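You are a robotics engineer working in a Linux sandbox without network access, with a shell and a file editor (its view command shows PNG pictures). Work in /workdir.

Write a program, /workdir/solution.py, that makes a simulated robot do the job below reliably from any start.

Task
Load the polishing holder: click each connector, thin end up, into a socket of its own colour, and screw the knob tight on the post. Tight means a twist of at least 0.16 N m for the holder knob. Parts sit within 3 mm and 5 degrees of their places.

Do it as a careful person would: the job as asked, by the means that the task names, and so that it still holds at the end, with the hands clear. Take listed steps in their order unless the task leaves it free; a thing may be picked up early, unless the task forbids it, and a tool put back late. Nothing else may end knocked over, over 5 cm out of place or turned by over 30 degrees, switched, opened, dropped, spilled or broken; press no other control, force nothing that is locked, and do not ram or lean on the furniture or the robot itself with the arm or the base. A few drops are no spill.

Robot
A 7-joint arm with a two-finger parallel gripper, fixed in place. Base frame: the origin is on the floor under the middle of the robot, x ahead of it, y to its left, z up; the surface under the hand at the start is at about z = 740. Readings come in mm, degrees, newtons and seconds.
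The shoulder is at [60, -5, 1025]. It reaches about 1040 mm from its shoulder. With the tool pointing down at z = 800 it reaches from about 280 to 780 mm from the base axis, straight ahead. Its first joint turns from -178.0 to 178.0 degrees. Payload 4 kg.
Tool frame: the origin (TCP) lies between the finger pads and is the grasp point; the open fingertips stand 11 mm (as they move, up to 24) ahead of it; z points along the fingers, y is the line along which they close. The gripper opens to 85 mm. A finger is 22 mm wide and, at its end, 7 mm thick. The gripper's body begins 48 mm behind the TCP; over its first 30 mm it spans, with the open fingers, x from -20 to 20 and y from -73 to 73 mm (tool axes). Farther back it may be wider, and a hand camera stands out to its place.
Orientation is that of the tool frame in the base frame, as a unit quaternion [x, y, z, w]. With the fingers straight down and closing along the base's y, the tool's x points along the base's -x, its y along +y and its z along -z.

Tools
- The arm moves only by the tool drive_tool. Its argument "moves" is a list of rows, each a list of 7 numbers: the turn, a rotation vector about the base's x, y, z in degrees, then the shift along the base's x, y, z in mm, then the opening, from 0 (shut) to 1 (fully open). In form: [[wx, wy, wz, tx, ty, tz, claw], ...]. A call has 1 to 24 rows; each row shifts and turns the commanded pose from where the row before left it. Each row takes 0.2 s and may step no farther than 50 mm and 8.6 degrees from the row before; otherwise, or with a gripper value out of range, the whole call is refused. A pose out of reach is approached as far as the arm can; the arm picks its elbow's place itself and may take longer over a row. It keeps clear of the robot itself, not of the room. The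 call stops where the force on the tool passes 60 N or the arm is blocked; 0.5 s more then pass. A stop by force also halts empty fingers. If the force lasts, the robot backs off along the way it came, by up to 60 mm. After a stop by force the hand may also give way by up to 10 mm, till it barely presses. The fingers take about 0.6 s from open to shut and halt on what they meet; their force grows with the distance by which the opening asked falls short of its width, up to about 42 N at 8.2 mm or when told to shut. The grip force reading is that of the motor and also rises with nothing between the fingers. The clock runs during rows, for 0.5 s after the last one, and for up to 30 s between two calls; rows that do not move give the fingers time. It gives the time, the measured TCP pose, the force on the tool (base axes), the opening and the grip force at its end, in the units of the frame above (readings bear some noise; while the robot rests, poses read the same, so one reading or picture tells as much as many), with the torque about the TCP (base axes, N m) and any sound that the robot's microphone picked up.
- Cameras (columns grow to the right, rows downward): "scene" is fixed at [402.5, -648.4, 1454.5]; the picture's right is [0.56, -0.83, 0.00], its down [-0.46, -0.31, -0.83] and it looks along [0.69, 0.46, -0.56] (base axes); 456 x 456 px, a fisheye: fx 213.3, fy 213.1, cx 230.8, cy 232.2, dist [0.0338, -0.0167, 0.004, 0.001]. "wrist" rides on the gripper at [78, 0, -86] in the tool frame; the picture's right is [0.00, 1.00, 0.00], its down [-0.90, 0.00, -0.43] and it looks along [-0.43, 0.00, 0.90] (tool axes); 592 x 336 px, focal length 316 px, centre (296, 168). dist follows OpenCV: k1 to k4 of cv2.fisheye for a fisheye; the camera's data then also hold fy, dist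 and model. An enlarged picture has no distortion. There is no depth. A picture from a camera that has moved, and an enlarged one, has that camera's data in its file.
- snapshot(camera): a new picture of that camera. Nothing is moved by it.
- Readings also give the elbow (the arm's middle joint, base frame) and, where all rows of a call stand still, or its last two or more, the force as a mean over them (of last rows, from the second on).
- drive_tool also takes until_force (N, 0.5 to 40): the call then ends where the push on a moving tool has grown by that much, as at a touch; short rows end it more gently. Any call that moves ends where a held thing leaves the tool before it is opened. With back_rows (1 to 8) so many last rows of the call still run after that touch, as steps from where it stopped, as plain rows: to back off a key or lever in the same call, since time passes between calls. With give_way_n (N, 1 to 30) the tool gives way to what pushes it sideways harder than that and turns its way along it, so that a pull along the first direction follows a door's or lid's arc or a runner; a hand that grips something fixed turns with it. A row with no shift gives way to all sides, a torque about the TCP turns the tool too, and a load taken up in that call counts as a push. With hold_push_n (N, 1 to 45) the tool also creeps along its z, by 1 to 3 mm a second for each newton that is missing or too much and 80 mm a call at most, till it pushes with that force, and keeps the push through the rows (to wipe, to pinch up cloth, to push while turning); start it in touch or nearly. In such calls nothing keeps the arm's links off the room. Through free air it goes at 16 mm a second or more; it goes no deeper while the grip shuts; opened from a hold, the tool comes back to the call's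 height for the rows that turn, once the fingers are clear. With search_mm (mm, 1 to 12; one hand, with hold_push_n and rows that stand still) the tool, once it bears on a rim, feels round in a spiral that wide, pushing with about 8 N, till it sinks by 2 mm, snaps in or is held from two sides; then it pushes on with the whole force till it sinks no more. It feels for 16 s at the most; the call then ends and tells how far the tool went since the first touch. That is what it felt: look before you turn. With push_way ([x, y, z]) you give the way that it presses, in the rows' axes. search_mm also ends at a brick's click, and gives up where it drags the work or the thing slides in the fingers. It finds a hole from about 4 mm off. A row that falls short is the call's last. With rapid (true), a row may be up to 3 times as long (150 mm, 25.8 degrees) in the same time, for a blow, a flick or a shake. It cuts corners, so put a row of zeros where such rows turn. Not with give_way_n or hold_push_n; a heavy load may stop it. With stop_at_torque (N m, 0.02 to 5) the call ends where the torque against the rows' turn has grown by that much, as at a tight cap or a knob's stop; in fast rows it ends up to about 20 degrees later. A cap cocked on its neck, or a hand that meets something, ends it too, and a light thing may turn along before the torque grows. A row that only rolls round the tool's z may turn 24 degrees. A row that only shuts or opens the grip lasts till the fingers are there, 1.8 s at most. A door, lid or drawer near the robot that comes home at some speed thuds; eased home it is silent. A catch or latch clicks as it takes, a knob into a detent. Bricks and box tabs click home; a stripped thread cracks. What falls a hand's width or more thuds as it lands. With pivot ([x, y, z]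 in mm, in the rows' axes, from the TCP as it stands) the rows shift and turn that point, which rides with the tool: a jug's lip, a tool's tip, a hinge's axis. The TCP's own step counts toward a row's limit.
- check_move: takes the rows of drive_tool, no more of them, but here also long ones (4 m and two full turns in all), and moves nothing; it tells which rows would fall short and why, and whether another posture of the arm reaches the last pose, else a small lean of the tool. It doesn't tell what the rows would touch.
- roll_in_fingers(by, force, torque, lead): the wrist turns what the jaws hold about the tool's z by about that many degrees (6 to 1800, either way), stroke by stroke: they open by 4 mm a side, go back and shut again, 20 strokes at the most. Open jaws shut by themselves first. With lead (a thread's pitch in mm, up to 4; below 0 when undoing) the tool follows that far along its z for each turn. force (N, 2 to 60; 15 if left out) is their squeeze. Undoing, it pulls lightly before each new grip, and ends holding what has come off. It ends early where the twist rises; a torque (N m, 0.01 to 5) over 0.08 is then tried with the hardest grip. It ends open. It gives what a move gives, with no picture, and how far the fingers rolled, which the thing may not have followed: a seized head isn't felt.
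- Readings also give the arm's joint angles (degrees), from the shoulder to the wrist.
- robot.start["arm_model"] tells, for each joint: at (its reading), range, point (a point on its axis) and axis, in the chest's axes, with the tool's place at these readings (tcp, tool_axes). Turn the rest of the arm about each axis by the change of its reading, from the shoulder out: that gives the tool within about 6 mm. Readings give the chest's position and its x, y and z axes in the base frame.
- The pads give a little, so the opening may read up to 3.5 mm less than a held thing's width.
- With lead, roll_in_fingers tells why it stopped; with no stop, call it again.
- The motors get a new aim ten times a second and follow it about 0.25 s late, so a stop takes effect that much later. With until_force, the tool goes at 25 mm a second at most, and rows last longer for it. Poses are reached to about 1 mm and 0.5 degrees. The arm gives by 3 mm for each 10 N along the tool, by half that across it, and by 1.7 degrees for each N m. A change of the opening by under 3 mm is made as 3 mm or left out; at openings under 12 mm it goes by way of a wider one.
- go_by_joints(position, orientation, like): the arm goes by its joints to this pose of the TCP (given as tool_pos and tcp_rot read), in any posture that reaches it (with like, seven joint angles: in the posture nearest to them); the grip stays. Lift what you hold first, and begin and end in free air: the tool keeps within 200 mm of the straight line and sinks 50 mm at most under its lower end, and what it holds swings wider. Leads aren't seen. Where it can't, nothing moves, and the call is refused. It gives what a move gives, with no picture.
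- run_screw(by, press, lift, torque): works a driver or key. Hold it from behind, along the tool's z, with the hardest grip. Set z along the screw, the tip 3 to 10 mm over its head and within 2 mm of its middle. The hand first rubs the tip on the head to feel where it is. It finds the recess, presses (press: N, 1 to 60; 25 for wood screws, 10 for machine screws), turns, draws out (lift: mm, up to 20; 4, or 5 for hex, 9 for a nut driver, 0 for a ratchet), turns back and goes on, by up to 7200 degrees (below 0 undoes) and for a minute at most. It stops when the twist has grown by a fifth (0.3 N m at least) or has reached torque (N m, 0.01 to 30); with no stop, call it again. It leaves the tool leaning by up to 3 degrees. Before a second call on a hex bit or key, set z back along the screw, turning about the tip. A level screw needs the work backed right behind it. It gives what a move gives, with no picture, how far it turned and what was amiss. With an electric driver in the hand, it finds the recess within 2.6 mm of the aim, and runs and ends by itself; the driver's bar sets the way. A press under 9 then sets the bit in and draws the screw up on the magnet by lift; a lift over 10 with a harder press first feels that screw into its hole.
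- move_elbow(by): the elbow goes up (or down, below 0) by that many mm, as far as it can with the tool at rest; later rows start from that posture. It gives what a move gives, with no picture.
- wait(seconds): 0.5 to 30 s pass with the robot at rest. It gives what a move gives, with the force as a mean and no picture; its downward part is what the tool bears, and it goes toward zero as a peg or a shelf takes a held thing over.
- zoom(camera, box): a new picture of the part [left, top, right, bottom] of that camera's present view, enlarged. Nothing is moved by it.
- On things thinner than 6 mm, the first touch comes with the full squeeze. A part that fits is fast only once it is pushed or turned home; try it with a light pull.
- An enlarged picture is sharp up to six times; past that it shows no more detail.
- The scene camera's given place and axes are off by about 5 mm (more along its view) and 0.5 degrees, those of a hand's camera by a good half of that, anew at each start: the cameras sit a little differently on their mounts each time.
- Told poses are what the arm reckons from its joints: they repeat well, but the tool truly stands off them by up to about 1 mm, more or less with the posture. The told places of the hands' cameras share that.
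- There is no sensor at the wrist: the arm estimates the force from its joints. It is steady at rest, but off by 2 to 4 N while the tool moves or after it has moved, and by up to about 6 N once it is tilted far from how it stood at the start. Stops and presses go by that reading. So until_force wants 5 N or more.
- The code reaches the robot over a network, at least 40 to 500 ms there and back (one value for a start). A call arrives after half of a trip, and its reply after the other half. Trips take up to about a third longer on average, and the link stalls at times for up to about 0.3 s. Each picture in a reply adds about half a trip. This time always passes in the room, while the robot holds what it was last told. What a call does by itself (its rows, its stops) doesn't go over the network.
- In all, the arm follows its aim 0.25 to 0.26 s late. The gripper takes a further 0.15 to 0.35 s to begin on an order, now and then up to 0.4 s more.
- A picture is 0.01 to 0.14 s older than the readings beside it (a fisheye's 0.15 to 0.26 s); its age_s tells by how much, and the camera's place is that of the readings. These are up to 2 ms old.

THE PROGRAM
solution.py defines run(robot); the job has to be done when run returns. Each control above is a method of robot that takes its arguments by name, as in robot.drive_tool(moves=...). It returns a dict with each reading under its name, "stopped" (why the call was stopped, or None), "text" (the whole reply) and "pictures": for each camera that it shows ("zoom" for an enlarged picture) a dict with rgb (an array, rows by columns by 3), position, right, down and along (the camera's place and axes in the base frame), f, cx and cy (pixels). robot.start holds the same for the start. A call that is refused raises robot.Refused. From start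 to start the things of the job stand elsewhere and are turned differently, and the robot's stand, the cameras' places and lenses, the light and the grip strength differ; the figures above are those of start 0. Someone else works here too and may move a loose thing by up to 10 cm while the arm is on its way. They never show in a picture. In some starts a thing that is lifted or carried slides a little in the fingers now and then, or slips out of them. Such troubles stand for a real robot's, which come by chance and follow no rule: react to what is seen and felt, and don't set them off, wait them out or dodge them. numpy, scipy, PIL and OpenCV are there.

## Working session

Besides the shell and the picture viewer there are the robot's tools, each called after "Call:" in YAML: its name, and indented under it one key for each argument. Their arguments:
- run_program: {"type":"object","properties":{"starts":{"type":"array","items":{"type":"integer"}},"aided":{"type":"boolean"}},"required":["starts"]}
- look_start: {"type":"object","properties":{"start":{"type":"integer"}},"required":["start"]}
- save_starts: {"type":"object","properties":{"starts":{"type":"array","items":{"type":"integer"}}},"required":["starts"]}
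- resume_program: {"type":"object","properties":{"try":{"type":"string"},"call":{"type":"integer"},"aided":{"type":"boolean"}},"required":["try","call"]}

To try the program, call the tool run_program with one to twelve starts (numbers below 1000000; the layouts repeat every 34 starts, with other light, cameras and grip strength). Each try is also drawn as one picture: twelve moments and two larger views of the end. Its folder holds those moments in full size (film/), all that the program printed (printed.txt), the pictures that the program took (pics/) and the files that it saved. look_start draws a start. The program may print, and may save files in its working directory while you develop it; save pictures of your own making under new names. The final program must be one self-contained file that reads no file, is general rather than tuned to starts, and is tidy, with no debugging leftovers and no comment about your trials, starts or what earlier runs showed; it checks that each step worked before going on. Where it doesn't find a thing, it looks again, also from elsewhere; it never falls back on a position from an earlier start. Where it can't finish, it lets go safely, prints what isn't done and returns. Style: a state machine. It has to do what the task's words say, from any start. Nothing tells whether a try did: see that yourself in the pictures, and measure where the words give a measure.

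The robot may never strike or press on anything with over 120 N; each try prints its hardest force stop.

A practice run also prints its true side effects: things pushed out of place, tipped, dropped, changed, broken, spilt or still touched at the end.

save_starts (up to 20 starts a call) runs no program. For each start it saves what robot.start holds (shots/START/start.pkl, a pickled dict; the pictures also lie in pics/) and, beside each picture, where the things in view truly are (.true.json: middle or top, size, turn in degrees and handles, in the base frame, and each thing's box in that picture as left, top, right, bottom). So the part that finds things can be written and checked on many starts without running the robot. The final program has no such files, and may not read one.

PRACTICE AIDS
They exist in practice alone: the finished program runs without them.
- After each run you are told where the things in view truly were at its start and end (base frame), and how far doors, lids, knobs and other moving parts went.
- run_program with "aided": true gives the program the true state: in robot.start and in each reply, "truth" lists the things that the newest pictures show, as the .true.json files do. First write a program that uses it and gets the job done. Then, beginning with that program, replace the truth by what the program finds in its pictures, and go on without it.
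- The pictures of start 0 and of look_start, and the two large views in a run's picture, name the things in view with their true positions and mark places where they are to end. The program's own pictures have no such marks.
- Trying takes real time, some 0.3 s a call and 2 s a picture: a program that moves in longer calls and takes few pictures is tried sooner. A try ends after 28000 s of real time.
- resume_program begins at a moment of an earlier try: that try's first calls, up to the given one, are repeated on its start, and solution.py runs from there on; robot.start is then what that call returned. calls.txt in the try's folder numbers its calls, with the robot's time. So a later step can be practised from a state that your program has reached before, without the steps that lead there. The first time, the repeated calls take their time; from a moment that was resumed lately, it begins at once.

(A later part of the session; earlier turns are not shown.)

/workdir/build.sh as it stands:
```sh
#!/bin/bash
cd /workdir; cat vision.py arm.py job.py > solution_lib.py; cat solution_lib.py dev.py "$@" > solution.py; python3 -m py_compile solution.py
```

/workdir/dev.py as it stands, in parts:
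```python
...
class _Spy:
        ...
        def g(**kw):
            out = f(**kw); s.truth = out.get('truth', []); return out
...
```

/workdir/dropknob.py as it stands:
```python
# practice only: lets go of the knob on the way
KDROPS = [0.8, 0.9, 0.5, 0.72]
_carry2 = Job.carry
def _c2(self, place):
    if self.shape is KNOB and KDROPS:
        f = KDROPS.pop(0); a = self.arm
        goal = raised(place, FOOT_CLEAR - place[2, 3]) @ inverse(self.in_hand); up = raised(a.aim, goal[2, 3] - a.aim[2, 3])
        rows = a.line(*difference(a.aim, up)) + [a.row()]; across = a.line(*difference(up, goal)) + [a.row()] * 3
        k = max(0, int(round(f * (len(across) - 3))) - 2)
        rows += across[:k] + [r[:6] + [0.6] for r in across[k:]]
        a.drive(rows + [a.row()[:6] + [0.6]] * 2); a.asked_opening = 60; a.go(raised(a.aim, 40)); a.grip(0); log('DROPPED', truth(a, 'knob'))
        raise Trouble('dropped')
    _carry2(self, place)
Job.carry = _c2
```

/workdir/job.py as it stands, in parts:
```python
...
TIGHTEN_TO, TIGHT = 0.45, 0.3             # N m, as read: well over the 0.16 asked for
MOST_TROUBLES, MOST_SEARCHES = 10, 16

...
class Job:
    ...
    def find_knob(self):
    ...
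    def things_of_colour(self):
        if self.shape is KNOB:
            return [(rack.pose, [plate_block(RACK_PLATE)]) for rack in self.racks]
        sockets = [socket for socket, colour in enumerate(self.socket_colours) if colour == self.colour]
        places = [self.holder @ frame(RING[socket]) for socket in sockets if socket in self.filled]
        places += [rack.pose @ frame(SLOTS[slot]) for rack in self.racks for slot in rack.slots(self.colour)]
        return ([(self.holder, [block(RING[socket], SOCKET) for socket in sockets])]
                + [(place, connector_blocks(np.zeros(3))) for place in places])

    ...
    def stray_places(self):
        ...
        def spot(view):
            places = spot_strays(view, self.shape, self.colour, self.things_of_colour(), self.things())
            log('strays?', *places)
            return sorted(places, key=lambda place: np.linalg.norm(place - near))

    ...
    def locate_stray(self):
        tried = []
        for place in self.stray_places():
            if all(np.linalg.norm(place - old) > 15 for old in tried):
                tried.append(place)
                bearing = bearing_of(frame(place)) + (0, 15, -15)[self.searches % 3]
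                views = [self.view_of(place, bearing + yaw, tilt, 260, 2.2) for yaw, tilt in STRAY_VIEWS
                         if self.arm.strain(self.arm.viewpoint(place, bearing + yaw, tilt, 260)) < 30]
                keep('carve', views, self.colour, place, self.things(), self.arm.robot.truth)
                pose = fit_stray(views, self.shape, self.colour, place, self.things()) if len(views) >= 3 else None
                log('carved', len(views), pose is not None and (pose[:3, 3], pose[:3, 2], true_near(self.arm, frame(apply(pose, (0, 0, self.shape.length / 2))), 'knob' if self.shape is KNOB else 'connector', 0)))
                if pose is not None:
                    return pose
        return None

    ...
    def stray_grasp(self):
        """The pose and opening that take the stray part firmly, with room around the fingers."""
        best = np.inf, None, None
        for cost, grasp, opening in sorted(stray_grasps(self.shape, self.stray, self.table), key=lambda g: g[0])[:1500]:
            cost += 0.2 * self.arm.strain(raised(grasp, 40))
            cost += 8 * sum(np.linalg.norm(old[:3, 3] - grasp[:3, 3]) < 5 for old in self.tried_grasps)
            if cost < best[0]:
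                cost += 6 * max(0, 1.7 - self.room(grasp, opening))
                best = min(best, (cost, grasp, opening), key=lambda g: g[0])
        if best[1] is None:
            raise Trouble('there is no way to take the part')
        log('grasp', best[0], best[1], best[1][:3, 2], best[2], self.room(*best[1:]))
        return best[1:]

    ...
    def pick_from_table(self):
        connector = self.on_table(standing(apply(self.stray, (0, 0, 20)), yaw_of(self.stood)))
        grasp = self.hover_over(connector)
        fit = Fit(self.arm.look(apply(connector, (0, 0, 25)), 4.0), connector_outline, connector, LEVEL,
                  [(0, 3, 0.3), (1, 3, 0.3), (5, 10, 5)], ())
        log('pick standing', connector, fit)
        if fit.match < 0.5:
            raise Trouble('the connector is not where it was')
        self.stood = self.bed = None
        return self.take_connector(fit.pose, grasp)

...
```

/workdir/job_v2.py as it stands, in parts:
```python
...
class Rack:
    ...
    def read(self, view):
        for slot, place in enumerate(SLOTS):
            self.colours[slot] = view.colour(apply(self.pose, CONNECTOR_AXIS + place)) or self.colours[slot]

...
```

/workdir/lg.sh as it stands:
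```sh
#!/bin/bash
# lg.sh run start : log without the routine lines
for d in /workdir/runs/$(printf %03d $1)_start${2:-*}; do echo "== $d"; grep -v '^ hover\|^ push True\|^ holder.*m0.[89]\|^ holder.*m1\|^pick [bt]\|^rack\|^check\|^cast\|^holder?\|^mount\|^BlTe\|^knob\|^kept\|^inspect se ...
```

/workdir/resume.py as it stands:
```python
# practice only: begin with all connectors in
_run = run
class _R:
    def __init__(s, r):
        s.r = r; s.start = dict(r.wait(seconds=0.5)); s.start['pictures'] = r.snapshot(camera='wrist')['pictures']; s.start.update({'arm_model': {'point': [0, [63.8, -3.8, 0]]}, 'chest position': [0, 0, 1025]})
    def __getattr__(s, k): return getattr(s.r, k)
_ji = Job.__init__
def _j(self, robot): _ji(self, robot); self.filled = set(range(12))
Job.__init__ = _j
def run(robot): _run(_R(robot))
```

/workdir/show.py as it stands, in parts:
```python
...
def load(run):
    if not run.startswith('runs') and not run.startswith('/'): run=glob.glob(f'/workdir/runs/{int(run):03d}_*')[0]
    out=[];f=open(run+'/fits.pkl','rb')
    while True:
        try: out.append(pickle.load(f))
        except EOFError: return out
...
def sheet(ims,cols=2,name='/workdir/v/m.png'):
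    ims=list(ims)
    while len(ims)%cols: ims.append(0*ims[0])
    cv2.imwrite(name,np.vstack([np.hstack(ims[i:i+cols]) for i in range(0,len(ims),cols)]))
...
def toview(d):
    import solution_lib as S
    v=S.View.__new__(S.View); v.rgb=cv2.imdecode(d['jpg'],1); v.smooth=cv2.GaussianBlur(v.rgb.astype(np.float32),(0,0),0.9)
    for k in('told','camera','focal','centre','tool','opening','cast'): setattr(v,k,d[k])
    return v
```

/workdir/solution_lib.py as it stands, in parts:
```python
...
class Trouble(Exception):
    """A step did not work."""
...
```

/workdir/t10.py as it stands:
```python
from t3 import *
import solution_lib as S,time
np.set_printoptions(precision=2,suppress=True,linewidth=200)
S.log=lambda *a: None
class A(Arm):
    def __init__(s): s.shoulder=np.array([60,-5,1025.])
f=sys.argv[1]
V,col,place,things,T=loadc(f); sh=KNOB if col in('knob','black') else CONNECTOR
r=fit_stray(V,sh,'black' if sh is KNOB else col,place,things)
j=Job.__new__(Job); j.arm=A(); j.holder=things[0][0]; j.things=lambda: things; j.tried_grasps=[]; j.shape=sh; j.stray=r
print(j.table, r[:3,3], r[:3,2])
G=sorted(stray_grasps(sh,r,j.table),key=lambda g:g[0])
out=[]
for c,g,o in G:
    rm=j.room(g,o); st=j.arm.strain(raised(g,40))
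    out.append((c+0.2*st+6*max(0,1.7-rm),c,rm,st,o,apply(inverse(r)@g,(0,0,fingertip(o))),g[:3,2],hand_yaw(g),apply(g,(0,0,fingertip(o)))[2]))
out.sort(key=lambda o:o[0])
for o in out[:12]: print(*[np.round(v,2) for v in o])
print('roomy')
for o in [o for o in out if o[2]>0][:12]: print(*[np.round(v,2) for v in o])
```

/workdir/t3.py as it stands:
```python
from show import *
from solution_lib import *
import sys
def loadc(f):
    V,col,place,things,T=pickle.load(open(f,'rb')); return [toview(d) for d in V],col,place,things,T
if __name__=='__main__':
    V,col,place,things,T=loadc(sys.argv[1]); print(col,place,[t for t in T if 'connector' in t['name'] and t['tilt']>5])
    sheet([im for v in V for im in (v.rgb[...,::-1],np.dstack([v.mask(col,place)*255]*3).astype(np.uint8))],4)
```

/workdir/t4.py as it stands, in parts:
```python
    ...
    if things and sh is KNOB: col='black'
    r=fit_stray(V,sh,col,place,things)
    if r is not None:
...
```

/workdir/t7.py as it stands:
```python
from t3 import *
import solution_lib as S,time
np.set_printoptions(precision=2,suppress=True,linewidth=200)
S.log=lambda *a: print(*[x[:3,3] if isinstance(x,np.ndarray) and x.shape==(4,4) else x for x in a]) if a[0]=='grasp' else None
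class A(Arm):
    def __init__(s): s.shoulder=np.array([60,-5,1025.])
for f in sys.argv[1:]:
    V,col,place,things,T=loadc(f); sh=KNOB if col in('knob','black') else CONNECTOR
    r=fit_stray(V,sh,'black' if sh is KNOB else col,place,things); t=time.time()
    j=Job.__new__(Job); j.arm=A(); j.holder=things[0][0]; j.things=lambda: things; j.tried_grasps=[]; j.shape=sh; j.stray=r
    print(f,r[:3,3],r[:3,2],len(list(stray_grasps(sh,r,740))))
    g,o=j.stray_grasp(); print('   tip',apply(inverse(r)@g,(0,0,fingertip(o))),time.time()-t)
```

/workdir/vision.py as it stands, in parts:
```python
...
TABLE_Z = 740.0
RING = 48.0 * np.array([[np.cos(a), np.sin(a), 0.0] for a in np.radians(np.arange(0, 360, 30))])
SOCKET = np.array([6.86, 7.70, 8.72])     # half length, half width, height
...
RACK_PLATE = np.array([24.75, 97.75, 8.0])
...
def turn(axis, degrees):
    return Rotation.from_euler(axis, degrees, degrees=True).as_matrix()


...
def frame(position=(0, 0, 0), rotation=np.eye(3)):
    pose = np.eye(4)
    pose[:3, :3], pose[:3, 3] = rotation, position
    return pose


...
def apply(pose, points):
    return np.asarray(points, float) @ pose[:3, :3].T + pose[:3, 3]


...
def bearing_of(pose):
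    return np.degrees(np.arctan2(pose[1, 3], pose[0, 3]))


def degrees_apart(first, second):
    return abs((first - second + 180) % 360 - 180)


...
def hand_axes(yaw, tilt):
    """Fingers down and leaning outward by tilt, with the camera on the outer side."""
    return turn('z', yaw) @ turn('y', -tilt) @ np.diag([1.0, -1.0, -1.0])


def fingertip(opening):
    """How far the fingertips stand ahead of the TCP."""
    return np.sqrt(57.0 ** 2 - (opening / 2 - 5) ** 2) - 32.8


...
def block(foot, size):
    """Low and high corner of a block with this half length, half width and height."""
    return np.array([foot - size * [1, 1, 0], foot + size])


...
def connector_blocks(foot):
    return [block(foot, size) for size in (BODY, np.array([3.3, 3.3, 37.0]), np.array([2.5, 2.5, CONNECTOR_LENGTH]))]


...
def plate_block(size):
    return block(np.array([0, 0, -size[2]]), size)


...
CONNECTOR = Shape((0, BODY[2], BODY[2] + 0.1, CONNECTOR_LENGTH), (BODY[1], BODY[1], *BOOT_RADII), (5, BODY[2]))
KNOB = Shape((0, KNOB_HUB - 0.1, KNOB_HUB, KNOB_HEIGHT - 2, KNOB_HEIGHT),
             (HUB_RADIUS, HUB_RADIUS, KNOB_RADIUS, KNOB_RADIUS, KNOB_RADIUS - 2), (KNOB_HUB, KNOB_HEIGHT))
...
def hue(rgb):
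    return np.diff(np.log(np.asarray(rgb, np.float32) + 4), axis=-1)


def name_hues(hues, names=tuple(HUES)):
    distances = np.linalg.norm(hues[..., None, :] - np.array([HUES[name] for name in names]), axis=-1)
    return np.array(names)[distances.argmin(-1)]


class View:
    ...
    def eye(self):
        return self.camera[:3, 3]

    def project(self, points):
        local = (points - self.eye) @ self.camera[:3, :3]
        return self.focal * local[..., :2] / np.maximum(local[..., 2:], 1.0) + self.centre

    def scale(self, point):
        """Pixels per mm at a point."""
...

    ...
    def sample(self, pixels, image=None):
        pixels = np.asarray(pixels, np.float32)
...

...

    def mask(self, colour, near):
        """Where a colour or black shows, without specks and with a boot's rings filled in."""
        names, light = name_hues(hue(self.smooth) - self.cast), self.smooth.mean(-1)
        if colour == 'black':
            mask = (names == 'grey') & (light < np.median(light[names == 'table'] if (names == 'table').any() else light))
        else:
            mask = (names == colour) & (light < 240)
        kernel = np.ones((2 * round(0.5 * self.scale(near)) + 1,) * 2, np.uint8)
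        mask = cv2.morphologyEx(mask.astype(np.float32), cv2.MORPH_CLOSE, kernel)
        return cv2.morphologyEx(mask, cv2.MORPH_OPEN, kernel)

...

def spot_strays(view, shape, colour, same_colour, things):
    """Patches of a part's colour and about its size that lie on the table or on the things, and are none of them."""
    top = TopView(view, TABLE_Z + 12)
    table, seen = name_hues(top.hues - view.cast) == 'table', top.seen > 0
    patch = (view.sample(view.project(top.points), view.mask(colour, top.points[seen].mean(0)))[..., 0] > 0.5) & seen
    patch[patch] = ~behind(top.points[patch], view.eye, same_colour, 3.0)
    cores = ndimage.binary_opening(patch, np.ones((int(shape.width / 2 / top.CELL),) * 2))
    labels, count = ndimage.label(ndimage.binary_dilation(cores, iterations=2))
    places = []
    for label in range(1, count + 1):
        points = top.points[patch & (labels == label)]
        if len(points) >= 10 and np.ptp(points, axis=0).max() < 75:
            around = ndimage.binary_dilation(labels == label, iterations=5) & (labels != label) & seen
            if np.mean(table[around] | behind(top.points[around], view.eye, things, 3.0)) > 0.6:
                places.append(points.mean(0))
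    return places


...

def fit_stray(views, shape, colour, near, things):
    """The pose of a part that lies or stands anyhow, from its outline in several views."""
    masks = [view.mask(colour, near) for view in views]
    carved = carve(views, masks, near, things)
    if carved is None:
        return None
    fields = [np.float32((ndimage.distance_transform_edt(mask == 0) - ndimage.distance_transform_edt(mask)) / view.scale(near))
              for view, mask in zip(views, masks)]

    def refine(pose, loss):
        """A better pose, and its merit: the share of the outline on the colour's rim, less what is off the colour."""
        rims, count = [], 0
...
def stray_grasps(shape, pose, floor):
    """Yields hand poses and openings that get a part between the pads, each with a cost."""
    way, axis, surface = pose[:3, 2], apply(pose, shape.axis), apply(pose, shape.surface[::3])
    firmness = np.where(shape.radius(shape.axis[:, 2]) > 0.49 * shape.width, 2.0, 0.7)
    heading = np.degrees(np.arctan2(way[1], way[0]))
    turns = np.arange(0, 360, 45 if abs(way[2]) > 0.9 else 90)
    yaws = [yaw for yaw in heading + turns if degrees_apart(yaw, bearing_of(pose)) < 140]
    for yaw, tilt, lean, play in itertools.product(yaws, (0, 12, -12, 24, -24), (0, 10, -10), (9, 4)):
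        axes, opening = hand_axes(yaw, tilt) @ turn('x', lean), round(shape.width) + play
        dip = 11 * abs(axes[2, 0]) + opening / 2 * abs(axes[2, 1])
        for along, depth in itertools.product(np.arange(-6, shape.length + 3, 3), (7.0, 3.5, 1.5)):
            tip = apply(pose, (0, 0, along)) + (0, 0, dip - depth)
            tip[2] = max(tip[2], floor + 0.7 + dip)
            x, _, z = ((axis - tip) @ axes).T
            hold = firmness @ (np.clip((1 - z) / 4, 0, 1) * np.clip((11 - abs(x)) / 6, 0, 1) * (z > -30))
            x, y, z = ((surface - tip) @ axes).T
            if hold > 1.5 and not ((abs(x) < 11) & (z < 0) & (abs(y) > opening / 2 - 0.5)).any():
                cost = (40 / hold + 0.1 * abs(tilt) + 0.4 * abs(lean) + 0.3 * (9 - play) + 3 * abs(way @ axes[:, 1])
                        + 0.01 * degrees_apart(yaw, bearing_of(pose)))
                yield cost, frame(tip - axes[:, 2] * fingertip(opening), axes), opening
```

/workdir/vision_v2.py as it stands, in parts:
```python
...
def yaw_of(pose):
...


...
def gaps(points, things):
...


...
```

```bash
cd /workdir && python3 t10.py runs/018_start17/carve2.pkl | head -8; python3 - <<'EOF'
from t3 import *
np.set_printoptions(precision=2,suppress=True,linewidth=200)
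for k in (1,2):
    V,col,place,things,T=loadc(f'runs/018_start17/carve{k}.pkl')
    for p,b in things: print(p[:3,3], yaw_of(p))
    print([t for t in T if 'rack' in t['name'] or 'tray' in t['name']])
    for y in (225,240,253,265): print(y, gaps(np.array([[699.8,y,745.]]),things))
EOF
grep -n "def finger_blocks" -A16 vision_v2.py; grep -n "def stray_grasps" -A28 vision_v2.py;  grep -n "def stray_grasp" -A28 job_v2.py
```

```text
739.9859400542176 [699.68 220.54 745.54] [ 0.    1.   -0.02]
14.44 9.18 0.82 0 13 [ 0.8   1.27 27.03] [ 0.  0. -1.] 89.72 743.46
14.67 11.09 1.1 0 13 [ 0.8   1.27 30.03] [ 0.  0. -1.] 89.72 743.4
14.79 9.54 0.82 0 13 [ 0.8   1.27 27.03] [ 0.  0. -1.] -90.28 743.46
14.93 8.0 0.54 0 13 [ 0.8   1.27 24.03] [ 0.  0. -1.] 89.72 743.53
15.03 11.45 1.1 0 13 [ 0.8   1.27 30.03] [ 0.  0. -1.] -90.28 743.4
15.29 8.35 0.54 0 13 [ 0.8   1.27 24.03] [ 0.  0. -1.] -90.28 743.53
15.31 13.17 1.34 0 13 [ 0.8   1.27 33.03] [ 0.  0. -1.] 89.72 743.33
[663.32 108.62 758.04] -7.6649238309473375
[659.22 297.71 748.04] 6.957564236986748
[525.71   8.59 748.04] 1.0772799574940866
[667.2  -77.43 740.11] 0.9309660280655764
[{'name': 'connector rack', 'centre': [659.0, 299.0, 748.0], 'size': [196.0, 50.0, 16.0], 'yaw': -82.0, 'tilt': 0, 'foot_top_z': [740.0, 756.0]}]
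225 [6.72]
240 [8.54]
253 [10.11]
265 [11.56]
[663.24 108.44 757.99] -7.658081931436801
[655.65 298.06 747.99] 5.057323702021183
[525.88   8.41 747.99] 1.1548547887380145
[667.2  -77.43 740.11] 0.9309660280655764
[{'name': 'connector rack', 'centre': [655.0, 300.0, 748.0], 'size': [196.0, 50.0, 16.0], 'yaw': -84.0, 'tilt': 0, 'foot_top_z': [740.0, 756.0]}]
225 [12.79]
240 [14.11]
253 [15.26]
265 [16.32]
223:def finger_blocks(opening):
224-    """Pads, links and knuckles, in the tool frame."""
225-    tip, inner = fingertip(opening), opening / 2
226-    blocks = []
227-    for low, high in (([-11, inner, tip - 45], [11, inner + 6.5, tip]),
228-                      ([-8, inner, tip - 45], [8, inner + 13, tip - 5]),
229-                      ([-19, inner, -70], [19, inner + 19, tip - 42]),
230-                      ([-14, inner, -70], [14, inner + 33, tip - 45]),
231-                      ([-14, inner, -70], [14, inner + 45, tip - 55]),
232-                      ([-14, inner, -70], [14, inner + 60, tip - 66])):
233-        corners = np.array([low, high], float)
234-        blocks += [corners, np.sort(corners * [1, -1, 1], axis=0)]
235-    return blocks
236-
237-
238-def hand_points(opening):
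239-    """Points all over the fingers and the camera's housing, in the tool frame."""
662:def stray_grasps(foot, way, floor):
663-    """Yields hand poses and openings that get a connector between the pads, each with a cost."""
664-    heights = np.arange(1, CONNECTOR_LENGTH, 2)
665-    axis, firmness = foot + heights[:, None] * way, np.where(heights < BODY[2], 2.0, 0.7)
666-    bearing, heading = np.degrees(np.arctan2((foot[1], way[1]), (foot[0], way[0])))
667-    for yaw in heading + np.arange(0, 360, 45 if abs(way[2]) > 0.9 else 180):
668-        aside = abs((yaw - bearing + 180) % 360 - 180)
669-        for tilt, lean, opening in itertools.product((0, 12, -12, 24, -24), (0, 10, -10), (18, 13)) if aside < 140 else ():
670-            axes = hand_axes(yaw, tilt) @ turn('x', lean)
671-            dip = 11 * abs(axes[2, 0]) + opening / 2 * abs(axes[2, 1])
672-            for along, depth in itertools.product(range(-6, 52, 3), (7.0, 3.5, 1.5)):
673-                tip = foot + way * along + (0, 0, dip - depth)
674-                tip[2] = max(tip[2], floor + 0.7 + dip)
675-                x, y, z = ((axis - tip) @ axes).T
676-                hold = firmness @ (np.clip((1 - z) / 4, 0, 1) * (abs(x) < 10) * (z > -30))
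677-                if hold > 2 and abs(y[(abs(x) < 10) & (z < 1)]).max() < opening / 2 - 3:
678-                    cost = 40 / hold + 0.1 * abs(tilt) + 0.4 * abs(lean) + 0.3 * (18 - opening) + 0.01 * aside
679-                    yield cost, frame(tip - axes[:, 2] * fingertip(opening), axes), opening
397:    def stray_grasp(self, foot, way):
398-        """The pose and opening that take a stray connector with most room around the fingers."""
399-        things = [(raised(pose, -1.0), blocks) for pose, blocks in self.things()]
400-        hands = {opening: hand_points(opening) for opening in (13, 18)}
401-        best = (np.inf, None, None)
402-        for cost, pose, opening in sorted(stray_grasps(foot, way, self.on_table(np.eye(4))[2, 3]), key=lambda grasp: grasp[0]):
403-            cost += 0.2 * self.arm.strain(raised(pose, 40))
404-            cost += 8 * sum(np.linalg.norm(old[:3, 3] - pose[:3, 3]) < 5 for old in self.failed_grasps)
405-            room = np.inf
406-            for height in (0, 12, 24):
407-                if cost + 6 * max(0, 1.7 - room) < best[0]:
408-                    points = apply(raised(pose, height), hands[opening])
409-                    room = min(room, gaps(points[points[:, 2] < FOOT_CLEAR - 5], things).min())
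410-            if cost + 6 * max(0, 1.7 - room) < best[0]:
411-                best = cost + 6 * max(0, 1.7 - room), pose, opening, room
412-        log('grasp', best[0], best[1], best[1][:3, 2], best[2:])
413-        return best[1:3]
414-
415-    def fetch_stray(self):
416-        arm, (foot, way) = self.arm, self.stray
417-        if self.bed is None:
418-            self.bed = self.find_bed()
419-        grasp, arm.asked_opening = self.stray_grasp(foot, way)
420-        self.failed_grasps.append(grasp)
421-        arm.travel(raised(grasp, 70), CLEAR)
422-        touched = arm.touch_down(70)
423-        log(' down', touched, arm.tool[2, 3] - grasp[2, 3])
424-        if touched:
425-            arm.go(raised(arm.aim, 1))
```

```bash
cd /workdir && python3 - <<'EOF'
s=open('vision.py').read()
old=s[s.index("    for yaw, tilt, lean, play in itertools.product(yaws"):]
new='''    gaps_beside = ((9, 0), (4, 0), (9, 3), (9, -3), (9, 5), (9, -5))      # play, and how far off the middle
    for yaw, tilt, lean, (play, aside) in itertools.product(yaws, (0, 12, -12, 24, -24), (0, 10, -10), gaps_beside):
        axes, opening = hand_axes(yaw, tilt) @ turn('x', lean), round(shape.width) + play
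        dip = 11 * abs(axes[2, 0]) + opening / 2 * abs(axes[2, 1])
        for along, depth in itertools.product(np.arange(-6, shape.length + 3, 3), (7.0, 3.5, 1.5)):
            tip = apply(pose, (0, 0, along)) + (0, 0, dip - depth) + aside * axes[:, 1]
            tip[2] = max(tip[2], floor + 0.7 + dip)
            x, _, z = ((axis - tip) @ axes).T
            hold = firmness @ (np.clip((1 - z) / 4, 0, 1) * np.clip((11 - abs(x)) / 6, 0, 1) * (z > -30))
            x, y, z = ((surface - tip) @ axes).T
            if hold > 1.5 and not ((abs(x) < 11) & (z < 0) & (abs(y) > opening / 2 - 0.5)).any():
                cost = (40 / hold + 0.1 * abs(tilt) + 0.4 * abs(lean) + 0.3 * (9 - play) + 0.8 * abs(aside)
                        + 3 * abs(way @ axes[:, 1]) + 0.01 * degrees_apart(yaw, bearing_of(pose)))
                yield cost, frame(tip - axes[:, 2] * fingertip(opening), axes), opening


'''
s=s.replace(old,new)
open('vision.py','w').write(s)
s=open('job.py').read()
s=s.replace("key=lambda g: g[0])[:1500]:","key=lambda g: g[0]):")
open('job.py','w').write(s)
EOF
./build.sh resume.py dropknob.py; ls runs/019_start20 runs/020_start20; for f in runs/018*/carve1.pkl runs/018_start19/carve4.pkl runs/017*/carve1.pkl runs/016*/carve1.pkl runs/020_start20/carve1.pkl; do python3 t7.py $f; done
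```

```text
runs/019_start20:
calls.txt
film
film.png
fits.pkl
log.txt
pics
printed.txt
solution.py

runs/020_start20:
calls.txt
carve1.pkl
film
film.png
fits.pkl
log.txt
pics
printed.txt
solution.py
runs/018_start17/carve1.pkl [699.79 220.68 745.9 ] [ 0.    1.   -0.04] 3826
grasp 28.794559825756785 [699.81 232.67 764.8 ] [ 0.  0. -1.] 18 -2.5500133431465883
   tip [-2.33  4.08 12.18] 8.798182725906372
runs/018_start19/carve1.pkl [ 409.94 -302.26  744.62] [ 0.   -1.   -0.02] 3256
grasp 3.10782729550549 [ 409.95 -314.26  764.79] [ 0.  0. -1.] 18 5.0
   tip [-0.   -3.6  12.09] 1.1166741847991943
runs/018_start19/carve4.pkl [430.25 185.21 745.08] [ 0.13  0.99 -0.02] 3762
grasp 3.1653034174096333 [431.8  197.11 764.94] [ 0.  0. -1.] 18 5.0
   tip [ 2.15  3.39 12.06] 1.177422285079956
runs/017_start1/carve1.pkl [689.14 142.72 772.88] [-0.91 -0.31 -0.29] 2409
grasp 16.31039206722587 [657.45 128.74 783.16] [ 0.  0. -1.] 18 0.6974551759514043
   tip [-1.71 -4.16 37.  ] 3.9458084106445312
runs/017_start10/carve1.pkl [592.74 -73.63 739.81] [0.01 0.01 1.  ] 15954
grasp 2.5102067904699585 [592.71 -73.67 765.14] [ 0.  0. -1.] 18 3.3932828480147066
   tip [-0.05 -0.05  1.27] 3.048020362854004
runs/016_start5/carve1.pkl [775.28  52.42 749.39] [-0.4   0.91 -0.14] 3796
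grasp 4.464268380283 [769.63  65.14 766.97] [ 0.08 -0.19 -0.98] 18 5.0
   tip [-2.17  4.13  9.65] 1.1448676586151123
runs/020_start20/carve1.pkl [579.75  75.06 794.12] [ 0.01 -0.    1.  ] 10159
grasp 2.5172099172263116 [579.75  75.06 814.81] [ 0.  0. -1.] 40 5.0
   tip [ 0.01 -0.   -1.5 ] 1.7889487743377686
```

```bash
cd /workdir && sed -i 's/cost += 6 \* max(0, 1.7 - self.room(grasp, opening))/cost += 2.2 * max(0, 2 - self.room(grasp, opening)) ** 2/' job.py && sed -i 's/^MOST_TROUBLES, MOST_SEARCHES = 10, 16/MOST_TROUBLES, MOST_SEARCHES = 14, 16/' job.py && ./build.sh resume.py dropknob.py && for f in runs/018_start17/carve1.pkl runs/017_start1/carve1.pkl; do python3 t7.py $f; done
```

```text
runs/018_start17/carve1.pkl [699.79 220.68 745.9 ] [ 0.    1.   -0.04] 3826
grasp 30.18497127009354 [704.87 262.64 766.82] [ 0.  0. -1.] 18 -0.42721557718539316
   tip [ 3.6   3.78 42.06] 9.778462171554565
runs/017_start1/carve1.pkl [689.14 142.72 772.88] [-0.91 -0.31 -0.29] 2409
grasp 14.027693763977027 [657.45 128.74 783.16] [ 0.  0. -1.] 18 0.6974551759514043
   tip [-1.71 -4.16 37.  ] 3.191941261291504
```

Call:
resume_program:
  try: "runs/018_start20"
  call: 252
  aided: true

```text
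start 20: the program ran to its end; ended at 1442 s after 454 calls; force stops 0; side effects: none; picture: runs/021_start20/film.png
truly, at the start (base frame, mm): polishing holder middle [567.0, 119.0, 772.0], turned -91.0 degrees; blue connector middle [568.0, 260.0, 772.0], turned -87.0 degrees; beige connector middle [535.0, -81.0, 772.0], turned -107.0 degrees; teal connector middle [562.0, 388.0, 772.0], turned -87.0 degrees; beige connector middle [564.0, 356.0, 772.0], turned -87.0 degrees; teal connector middle [570.0, 228.0, 772.0], turned -87.0 degrees; blue connector middle [498.0, -203.0, 772.0], turned -107.0 degrees; beige connector middle [565.0, 324.0, 772.0], turned -87.0 degrees; teal connector middle [526.0, -111.0, 772.0], turned -107.0 degrees; blue connector middle [567.0, 292.0, 772.0], turned -87.0 degrees; teal connector middle [544.0, -50.0, 772.0], turned -107.0 degrees; holder knob middle [612.0, -112.0, 754.0], turned -21.0 degrees; connector rack middle [566.0, 308.0, 748.0], turned -87.0 degrees
truly, at the end (base frame, mm): polishing holder middle [567.0, 119.0, 772.0], turned -91.0 degrees; blue connector middle [615.0, 119.0, 783.0], turned -92.0 degrees; beige connector middle [526.0, 145.0, 783.0], turned -91.0 degrees; teal connector middle [590.0, 77.0, 783.0], turned -91.0 degrees; blue connector middle [519.0, 120.0, 783.0], turned -91.0 degrees; beige connector middle [591.0, 160.0, 783.0], turned -91.0 degrees; teal connector middle [609.0, 142.0, 783.0], turned -91.0 degrees; blue connector middle [566.0, 71.0, 783.0], turned -91.0 degrees; beige connector middle [608.0, 94.0, 783.0], turned -91.0 degrees; teal connector middle [543.0, 161.0, 783.0], turned -91.0 degrees; blue connector middle [568.0, 167.0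, 783.0], turned -91.0 degrees; beige connector middle [542.0, 78.0, 783.0], turned -91.0 degrees; teal connector middle [525.0, 94.0, 783.0], turned -91.0 degrees; holder knob middle [532.0, -7.0, 754.0], turned -172.0 degrees; leaflet middle [795.0, 99.0, 873.0], turned -91.0 degrees; connector rack middle [563.0, 307.0, 748.0], turned -87.0 degrees
set_knob: dropped
find_stray: a black part was not found
find_stray: a black part was not found
find_stray: a black part was not found
Not done: the knob is not screwed tight.
```

```bash
cd /workdir && ./lg.sh 21 | cut -c1-260; ls runs/021_start20; python3 t3.py runs/021_start20/carve1.pkl
```

```text
== /workdir/runs/021_start20
DROPPED [([532.0, -7.0, 754.0], -172.0, 65)]
TROUBLE set_knob dropped 488.0 [565, 115, 902] [-17, 39, -40, 90, 17, 52, 47] 0.0
strays?
strays? [538.67 -32.59 752.  ] [537.28  -4.07 752.  ] [567.36 245.85 752.  ]
  merits [0.29 0.25 0.2  0.18 0.18]
stray fit 0.25
carved 6 False
  merits [0.17 0.15 0.11 0.1  0.09]
stray fit 0.19
carved 6 False
  merits [0.31 0.3  0.27 0.24 0.19]
stray fit 0.28
carved 6 False
strays? [ 514.56 -200.17  752.  ] [544.95 -61.34 752.  ] [533.28  -4.76 752.  ] [555.32 217.32 752.  ]
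  merits [0.21 0.2  0.2  0.19 0.16]
stray fit 0.25
carved 6 False
  merits [0.23 0.22 0.22 0.2  0.19]
stray fit 0.28
carved 6 False
  merits [0.28 0.27 0.21 0.2  0.18]
stray fit 0.29
carved 6 False
strays?
strays? [534.99  -3.27 752.  ] [553.05 280.44 752.  ]
  merits [0.25 0.23 0.19 0.17 0.17]
stray fit 0.21
carved 6 False
strays?
strays? [ 515.53 -190.55  752.  ] [534.11  -5.1  752.  ] [550.9  -68.16 752.  ]
strays? [531.79  -3.96 752.  ] [582.28 218.41 752.  ]
  merits [0.27 0.25 0.23 0.22 0.2 ]
stray fit 0.31
carved 6 False
  merits [-0.49 -0.61 -0.63 -0.65 -0.66]
stray fit -0.5
carved 6 False
TROUBLE find_stray a black part was not found 819.3 [573, 155, 906] [-16, 65, -84, 77, 64, 90, 22] 85.2
strays?
strays? [537.53  -6.47 752.  ] [567.66 245.4  752.  ]
  merits [0.3  0.3  0.29 0.23 0.22]
stray fit 0.24
carved 6 False
  merits [0.25 0.18 0.17 0.15 0.15]
stray fit 0.24
carved 6 False
strays? [ 513.09 -204.17  752.  ] [542.74 -56.83 752.  ] [533.12  -4.94 752.  ]
  merits [0.3  0.28 0.23 0.2  0.2 ]
stray fit 0.35
carved 6 False
  merits [0.27 0.2  0.2  0.19 0.18]
stray fit 0.28
carved 6 False
strays?
strays?
strays? [541.51 -98.66 752.  ]
  merits [0.25 0.25 0.24 0.21 0.21]
stray fit 0.27
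carved 6 False
strays? [534.31  -3.28 752.  ] [555.06 -58.05 752.  ]
strays? [532.01  -4.54 752.  ] [583.14 218.46 752.  ]
  merits [0.29 0.25 0.23 0.21 0.21]
stray fit 0.31
carved 6 False
  merits [-0.47 -0.61 -0.62 -0.64 -0.64]
stray fit -0.61
carved 6 False
TROUBLE find_stray a black part was not found 1088.6 [573, 155, 906] [-16, 68, -89, 77, 68, 94, 20] 85.2
strays? [537.45  -3.15 752.  ]
  merits [0.17 0.16 0.1  0.09 0.09]
stray fit 0.3
carved 6 False
strays? [535.57 -17.66 752.  ] [567.59 244.52 752.  ]
  merits [0.3  0.28 0.25 0.22 0.2 ]
stray fit 0.22
carved 6 False
strays? [ 512.53 -205.03  752.  ] [545.62 -62.2  752.  ] [532.99  -3.94 752.  ] [533.61 -32.57 752.  ]
  merits [0.29 0.28 0.27 0.23 0.2 ]
stray fit 0.28
carved 6 False
  merits [0.29 0.23 0.21 0.2  0.19]
stray fit 0.28
carved 6 False
  merits [0.26 0.26 0.21 0.17 0.16]
stray fit 0.29
carved 6 False
strays?
strays? [533.69  -4.65 752.  ]
strays? [581.71 235.93 752.  ]
  merits [0.24 0.24 0.21 0.2  0.18]
stray fit 0.23
carved 6 False
strays? [ 514.67 -189.72  752.  ] [534.66  -3.03 752.  ]
  merits [0.3  0.28 0.26 0.25 0.23]
stray fit 0.3
carved 6 False
strays? [532.06  -3.99 752.  ] [582.8 219.2 752. ]
  merits [0.28 0.28 0.25 0.23 0.21]
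stray fit 0.31
carved 6 False
  merits [-0.53 -0.63 -0.65 -0.65 -0.68]
stray fit -0.65
carved 6 False
TROUBLE find_stray a black part was not found 1411.8 [572, 155, 906] [-16, 65, -85, 77, 64, 90, 21] 85.2
END 12 False 1441.6
calls.txt
carve1.pkl
carve10.pkl
carve11.pkl
carve12.pkl
carve13.pkl
carve14.pkl
carve15.pkl
carve16.pkl
carve17.pkl
carve18.pkl
carve19.pkl
carve2.pkl
carve20.pkl
carve21.pkl
carve22.pkl
carve23.pkl
carve24.pkl
carve25.pkl
carve3.pkl
carve4.pkl
carve5.pkl
carve6.pkl
carve7.pkl
carve8.pkl
carve9.pkl
film
film.png
fits.pkl
log.txt
pics
printed.txt
solution.py
black [567.36376605 245.84878745 752.        ] []
```

```bash
cd /workdir && python3 - <<'EOF'
from t3 import *
import glob
for k in range(1,26):
    V,col,place,things,T=loadc(f'runs/021_start20/carve{k}.pkl'); print(k,place.round(0), len(things), end='; ')
EOF
python3 t3.py runs/021_start20/carve2.pkl; python3 -c "
import cv2; im=cv2.imread('v/m.png'); cv2.imwrite('v/m.png',cv2.resize(im,None,fx=0.7,fy=0.7,interpolation=cv2.INTER_AREA))"
```

```text
1 [567. 246. 752.] 3; 2 [537.  -4. 752.] 3; 3 [539. -33. 752.] 3; 4 [555. 217. 752.] 3; 5 [545. -61. 752.] 3; 6 [ 515. -200.  752.] 3; 7 [553. 280. 752.] 3; 8 [582. 218. 752.] 3; 9 [567. 121. 758.] 3; 10 [568. 245. 752.] 3; 11 [538.  -6. 752.] 3; 12 [543. -57. 752.] 3; 13 [ 513. -204.  752.] 3; 14 [542. -99. 752.] 3; 15 [583. 218. 752.] 3; 16 [567. 120. 758.] 3; 17 [537.  -3. 752.] 3; 18 [568. 245. 752.] 3; 19 [534. -33. 752.] 3; 20 [546. -62. 752.] 3; 21 [ 513. -205.  752.] 3; 22 [582. 236. 752.] 3; 23 [ 515. -190.  752.] 3; 24 [583. 219. 752.] 3; 25 [567. 120. 758.] 3; black [537.28070175  -4.07017544 752.        ] []
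```

View /workdir/v/m.png

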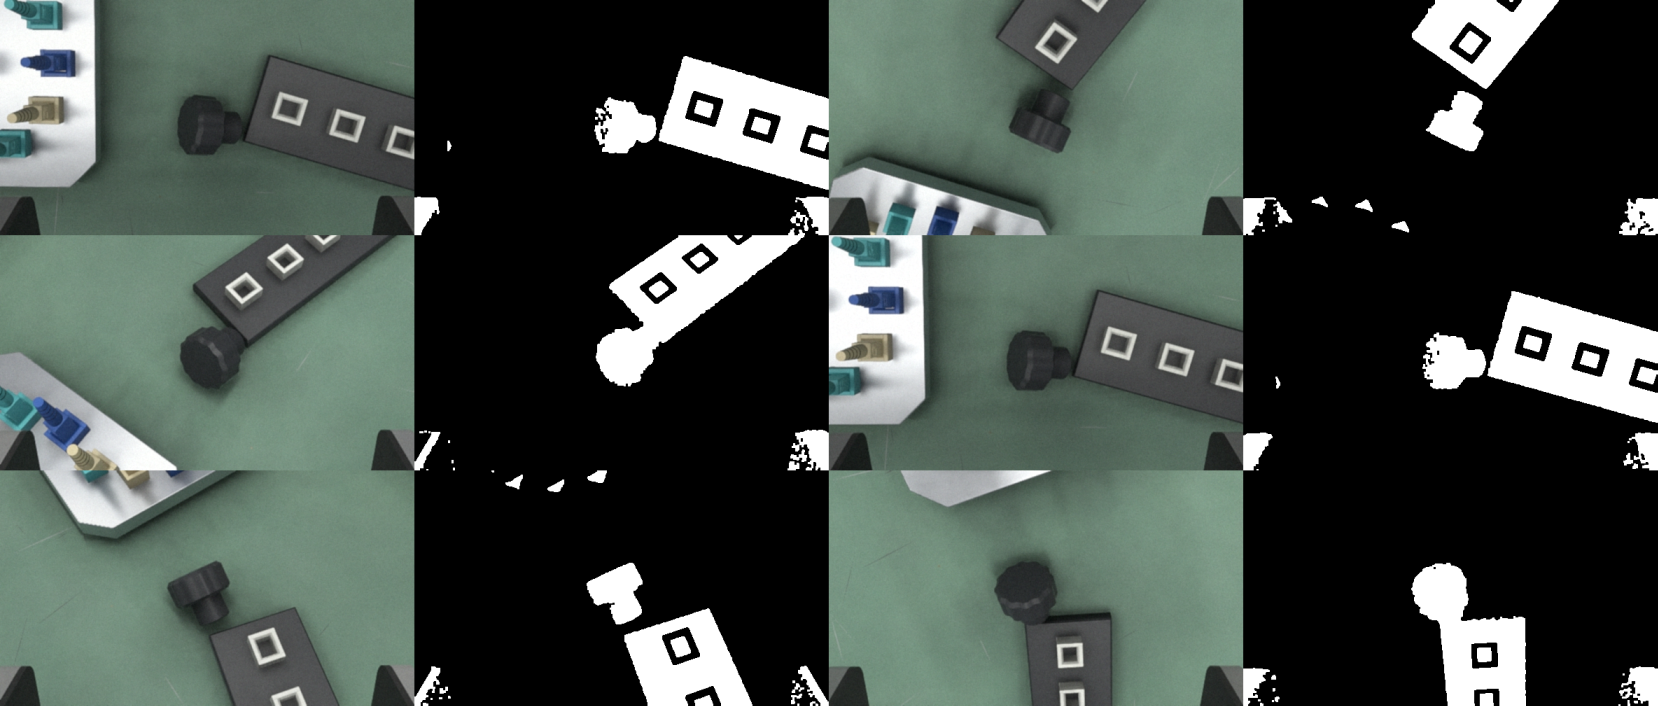

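```bash
cd /workdir && for d in runs/0{09,10,11,12,13,14,15,16,17,18}_start*; do [ -f $d/log.txt ] && awk -v d=$d '/^pick [bt]/{n++} /^DROPPED/{dr=1} /TROUBLE|gauged/{ if(!dr) print d, "pick#" n, substr($0,1,130); dr=0}' $d/log.txt; done | head -50
python3 - <<'EOF'
from t3 import *
np.set_printoptions(precision=2,suppress=True,linewidth=200)
V,col,place,things,T=loadc('runs/021_start20/carve2.pkl')
v=V[0]; print(v.cast)
for name,(x,y) in dict(top=(262,175),top2=(268,195),side=(305,180),hub=(330,182),rack=(400,200),rack2=(500,135),table=(300,60)).items():
    p=v.smooth[y-4:y+4,x-4:x+4].reshape(-1,3); h=hue(p)-v.cast; print(name,p.mean(0),h.mean(0),h.std(0),set(name_hues(h)))
EOF
```

```text
runs/012_start0 pick# TROUBLE screw_knob a pose is out of reach clock: 429.0
runs/013_start3 pick# TROUBLE pick_knob the fingers did not get the knob clock: 422.3
runs/013_start5 pick# TROUBLE study_holder the holder was not found clock: 32.6
runs/015_start10 pick# TROUBLE carry_connector the holder is not where it was clock: 56.9
runs/015_start5 pick# TROUBLE carry_connector stopped in row 12: the held thing left the tool; the commanded pose is now the measured one clock: 210.1
runs/015_start7 pick# TROUBLE pick_connector no blue connector was found clock: 347.9
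runs/016_start5 pick#3 TROUBLE carry_connector stopped in row 12: the held thing left the tool; the commanded pose is now the measured one 126.4 [685, 50
runs/016_start5 pick#3 TROUBLE fetch_stray the fingers did not get the stray connector 212.2 [769, 67, 774] [24, 74, 55, 39, -42, 75, -60] 0.0
runs/016_start5 pick#3 TROUBLE fetch_stray the fingers did not get the stray connector 277.9 [769, 67, 774] [25, 76, 63, 39, -50, 77, -58] 0.0
runs/016_start5 pick#3 TROUBLE fetch_stray the fingers did not get the stray connector 344.9 [769, 67, 774] [26, 77, 66, 39, -53, 78, -57] 0.0
runs/016_start5 pick#3 TROUBLE fetch_stray the fingers did not get the stray connector 411.0 [773, 63, 776] [32, 80, 74, 42, -50, 75, -64] 0.0
runs/016_start5 pick#3 TROUBLE find_stray a pose is out of reach 452.6 [840, 70, 884] [22, 82, 87, 2, -43, 90, -79] 85.2
runs/016_start5 pick#3 TROUBLE find_stray a pose is out of reach 490.7 [840, 70, 884] [22, 82, 84, 2, -41, 90, -79] 85.2
runs/016_start5 pick#3 TROUBLE find_stray a pose is out of reach 528.2 [839, 71, 884] [22, 82, 92, 2, -49, 91, -79] 85.2
runs/016_start5 pick#3 TROUBLE find_stray a pose is out of reach 565.8 [839, 70, 884] [22, 82, 88, 2, -45, 91, -79] 85.2
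runs/017_start1 pick#6 TROUBLE fetch_stray the fingers did not get the stray connector 532.2 [625, 167, 794] [-10, 71, -69, 71, 65, 77, -21] 0.0
runs/017_start1 pick#6 TROUBLE fetch_stray the fingers did not get the stray connector 618.7 [622, 193, 787] [13, 68, -45, 57, 60, 87, -143] 0.0
runs/017_start1 pick#6 TROUBLE fetch_stray the fingers did not get the stray connector 692.3 [623, 169, 795] [-10, 70, -67, 71, 63, 76, -51] 0.0
runs/017_start1 pick#6 TROUBLE fetch_stray the fingers did not get the stray connector 802.5 [622, 192, 787] [13, 68, -44, 56, 59, 87, -144] 0.0
runs/017_start1 pick#6 TROUBLE find_stray a blue connector was not found 914.9 [728, 69, 1109] [-17, 47, -72, 51, 59, 83, -32] 85.1
runs/017_start10 pick#6 TROUBLE fetch_stray the fingers did not get the stray connector 538.6 [560, -15, 788] [-45, 81, -88, 92, 72, 79, 42] 0.0
runs/018_start17 pick#2 TROUBLE carry_connector stopped in row 10: the held thing left the tool; the commanded pose is now the measured one 103.8 [703, 12
runs/018_start17 pick#2 TROUBLE fetch_stray the fingers did not get the stray connector 210.6 [699, 223, 771] [8, 70, -37, 44, 36, 73, 55] 0.0
runs/018_start19 pick#7 TROUBLE carry_connector stopped in row 9: the held thing left the tool; the commanded pose is now the measured one 444.1 [485, -18
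runs/018_start19 pick#8 TROUBLE carry_connector stopped in row 9: the held thing left the tool; the commanded pose is now the measured one 694.8 [550, 4, 
runs/018_start21 pick# TROUBLE study_holder the holder is not where it was 19.6 [542, 109, 878] [19, 25, 4, 112, 9, 22, -23] 85.2
[-0.08  0.04]
top [35.21 39.87 38.65] [ 0.2  -0.07] [0.01 0.01] {np.str_('table'), np.str_('grey')}
top2 [35.68 39.98 38.74] [ 0.19 -0.07] [0.01 0.02] {np.str_('grey'), np.str_('table')}
side [42.28 44.26 46.16] [ 0.12 -0.01] [0.01 0.01] {np.str_('grey')}
hub [38.67 39.8  41.27] [ 0.11 -0.01] [0.01 0.01] {np.str_('grey')}
rack [67.71 68.91 69.5 ] [ 0.1  -0.04] [0.01 0.01] {np.str_('grey')}
rack2 [76.22 77.44 77.89] [ 0.1  -0.04] [0.01 0.01] {np.str_('grey')}
table [ 99.16 122.34 107.34] [ 0.29 -0.17] [0.01 0.01] {np.str_('table')}
```

```bash
cd /workdir && python3 - <<'EOF'
s=open('vision.py').read()
old=s[s.index("    def mask(self, colour, near):"):s.index("        kernel = np.ones((2 * round(0.5")]
new='''    def silhouette(self, pose, corners):
        image = np.zeros(self.rgb.shape[:2], np.uint8)
        pixels = self.project(apply(pose, list(itertools.product(*corners.T))))
        return cv2.fillConvexPoly(image, cv2.convexHull(np.int32(pixels.round())), 1) > 0

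    def mask(self, colour, near, racks=()):
        """Where a colour shows, without specks and with a boot's rings filled in; black is darker than the racks."""
        names, light = name_hues(hue(self.smooth) - self.cast), self.smooth.mean(-1)
        mask = (names == colour) & (light < 240)
        if colour == 'black' and (names == 'table').any():
            table = np.median(light[names == 'table'])
            mask = ((names == 'grey') & (light < table)) | ((names == 'table') & (light < 0.45 * table))
            for rack in racks:
                plate = mask & self.silhouette(rack, plate_block(RACK_PLATE) + [[-1.5], [1.5]])
                if plate.any():
                    mask[plate] = light[plate] < 0.75 * np.percentile(light[plate], 60)
'''
s=s.replace(old,new)
s=s.replace('''def spot_strays(view, shape, colour, same_colour, things):''','''def spot_strays(view, mask, shape, same_colour, things):''')
s=s.replace('''view.sample(view.project(top.points), view.mask(colour, top.points[seen].mean(0)))''','''view.sample(view.project(top.points), mask)''')
s=s.replace('''def fit_stray(views, shape, colour, near, things):
    """The pose of a part that lies or stands anyhow, from its outline in several views."""
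    masks = [view.mask(colour, near) for view in views]
''','''def fit_stray(views, masks, shape, near, things):
    """The pose of a part that lies or stands anyhow, from its outline in the masks of several views."""
''')
open('vision.py','w').write(s)
s=open('job.py').read()
s=s.replace('''        if self.shape is KNOB:
            return [(rack.pose, [plate_block(RACK_PLATE)]) for rack in self.racks]
        sockets =''','''        sockets =''')
s=s.replace('''        return ([(self.holder, [block(RING[socket], SOCKET) for socket in sockets])]
                + [(place, connector_blocks(np.zeros(3))) for place in places])''','''        return ([(self.holder, [block(RING[socket], SOCKET)]) for socket in sockets]
                + [(place, connector_blocks(np.zeros(3))) for place in places])

    def mask(self, view, near):
        return view.mask(self.colour, near, [rack.pose for rack in self.racks])''')
s=s.replace("spot_strays(view, self.shape, self.colour, self.things_of_colour(), self.things())","spot_strays(view, self.mask(view, view.aim), self.shape, self.things_of_colour(), self.things())")
s=s.replace("pose = fit_stray(views, self.shape, self.colour, place, self.things()) if len(views) >= 3 else None","masks = [self.mask(view, place) for view in views]\n                pose = fit_stray(views, masks, self.shape, place, self.things()) if len(views) >= 3 else None")
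s=s.replace('''            if fit.match < 0.5:
                raise Trouble('the knob is not where it was')''','''            if fit.match < 0.5:
                self.knob = self.find_knob()
                raise Trouble('the knob is not where it was')''')
open('job.py','w').write(s)
EOF
python3 - <<'EOF'
# the mask's kernel: scale from where the view meets the table
s=open('/workdir/vision.py').read()
s=s.replace("def mask(self, colour, near, racks=()):","def mask(self, colour, racks=()):")
s=s.replace("kernel = np.ones((2 * round(0.5 * self.scale(near)) + 1,) * 2, np.uint8)","scale = self.focal * self.camera[2, 2] / (TABLE_Z + 20 - self.eye[2])\n        kernel = np.ones((2 * round(0.5 * scale) + 1,) * 2, np.uint8)")
open('/workdir/vision.py','w').write(s)
s=open('/workdir/job.py').read()
s=s.replace('''    def mask(self, view, near):
        return view.mask(self.colour, near, [''','''    def mask(self, view):
        return view.mask(self.colour, [''').replace("self.mask(view, view.aim)","self.mask(view)").replace("self.mask(view, place)","self.mask(view)")
open('/workdir/job.py','w').write(s)
EOF
cat > t3.py <<'EOF'
from show import *
from solution_lib import *
import sys
def loadc(f):
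    V,col,place,things,T=pickle.load(open(f,'rb')); return [toview(d) for d in V],('black' if col=='knob' else col),place,things,T
def masks_of(V,col,things): return [v.mask(col,[p for p,b in things[1:] if len(b)>1]) for v in V]
def fs(V,col,place,things): return fit_stray(V,masks_of(V,col,things),KNOB if col=='black' else CONNECTOR,place,things)
if __name__=='__main__':
    V,col,place,things,T=loadc(sys.argv[1]); print(col,place,[t for t in T if t['tilt']>5 and 'leaf' not in t['name']])
    sheet([im for v,m in zip(V,masks_of(V,col,things)) for im in (v.rgb[...,::-1],np.dstack([m*255]*3).astype(np.uint8))],4)
    im=cv2.imread('v/m.png'); cv2.imwrite('v/m.png',cv2.resize(im,None,fx=0.6,fy=0.6,interpolation=cv2.INTER_AREA))
EOF
sed -i "s/r=fit_stray(V,sh,col,place,things)/r=fs(V,col,place,things)/; s/r=fit_stray(V,sh,'black' if sh is KNOB else col,place,things)/r=fs(V,col,place,things)/" t4.py t7.py t10.py
./build.sh resume.py dropknob.py; python3 t4.py runs/021_start20/carve{1,2,3,11,17,5,9}.pkl runs/020_start20/carve1.pkl; python3 t3.py runs/021_start20/carve2.pkl
```

```text
runs/021_start20/carve1.pkl None
021_start20/carve2.pkl black [0.74 0.7  0.35 0.34 0.34] 0.75 [-0.77 -0.32  1.32] 65 65 1.9
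runs/021_start20/carve3.pkl None [0.57 0.52 0.24 0.23 0.23] 0.59
021_start20/carve11.pkl black [0.7  0.69 0.36 0.36 0.36] 0.72 [-0.88 -0.34  0.41] 66 65 2.0
021_start20/carve17.pkl black [0.74 0.74 0.37 0.37 0.37] 0.76 [-0.79 -0.18  1.06] 65 65 1.9
runs/021_start20/carve5.pkl None [0.57 0.42 0.25 0.22 0.19] 0.56
runs/021_start20/carve9.pkl None [-0.49 -0.49 -0.61 -0.63 -0.65] -0.5
020_start20/carve1.pkl black [0.93 0.91 0.9  0.9  0.9 ] 0.93 [-0.94 -0.99  0.1 ] 0 1 2.7
black [537.28070175  -4.07017544 752.        ] [{'name': 'holder knob', 'centre': [532.0, -7.0, 754.0], 'size': [32.0, 32.0, 28.0], 'yaw': -172.0, 'tilt': 65, 'foot_top_z': [728.0, 780.0]}]
```

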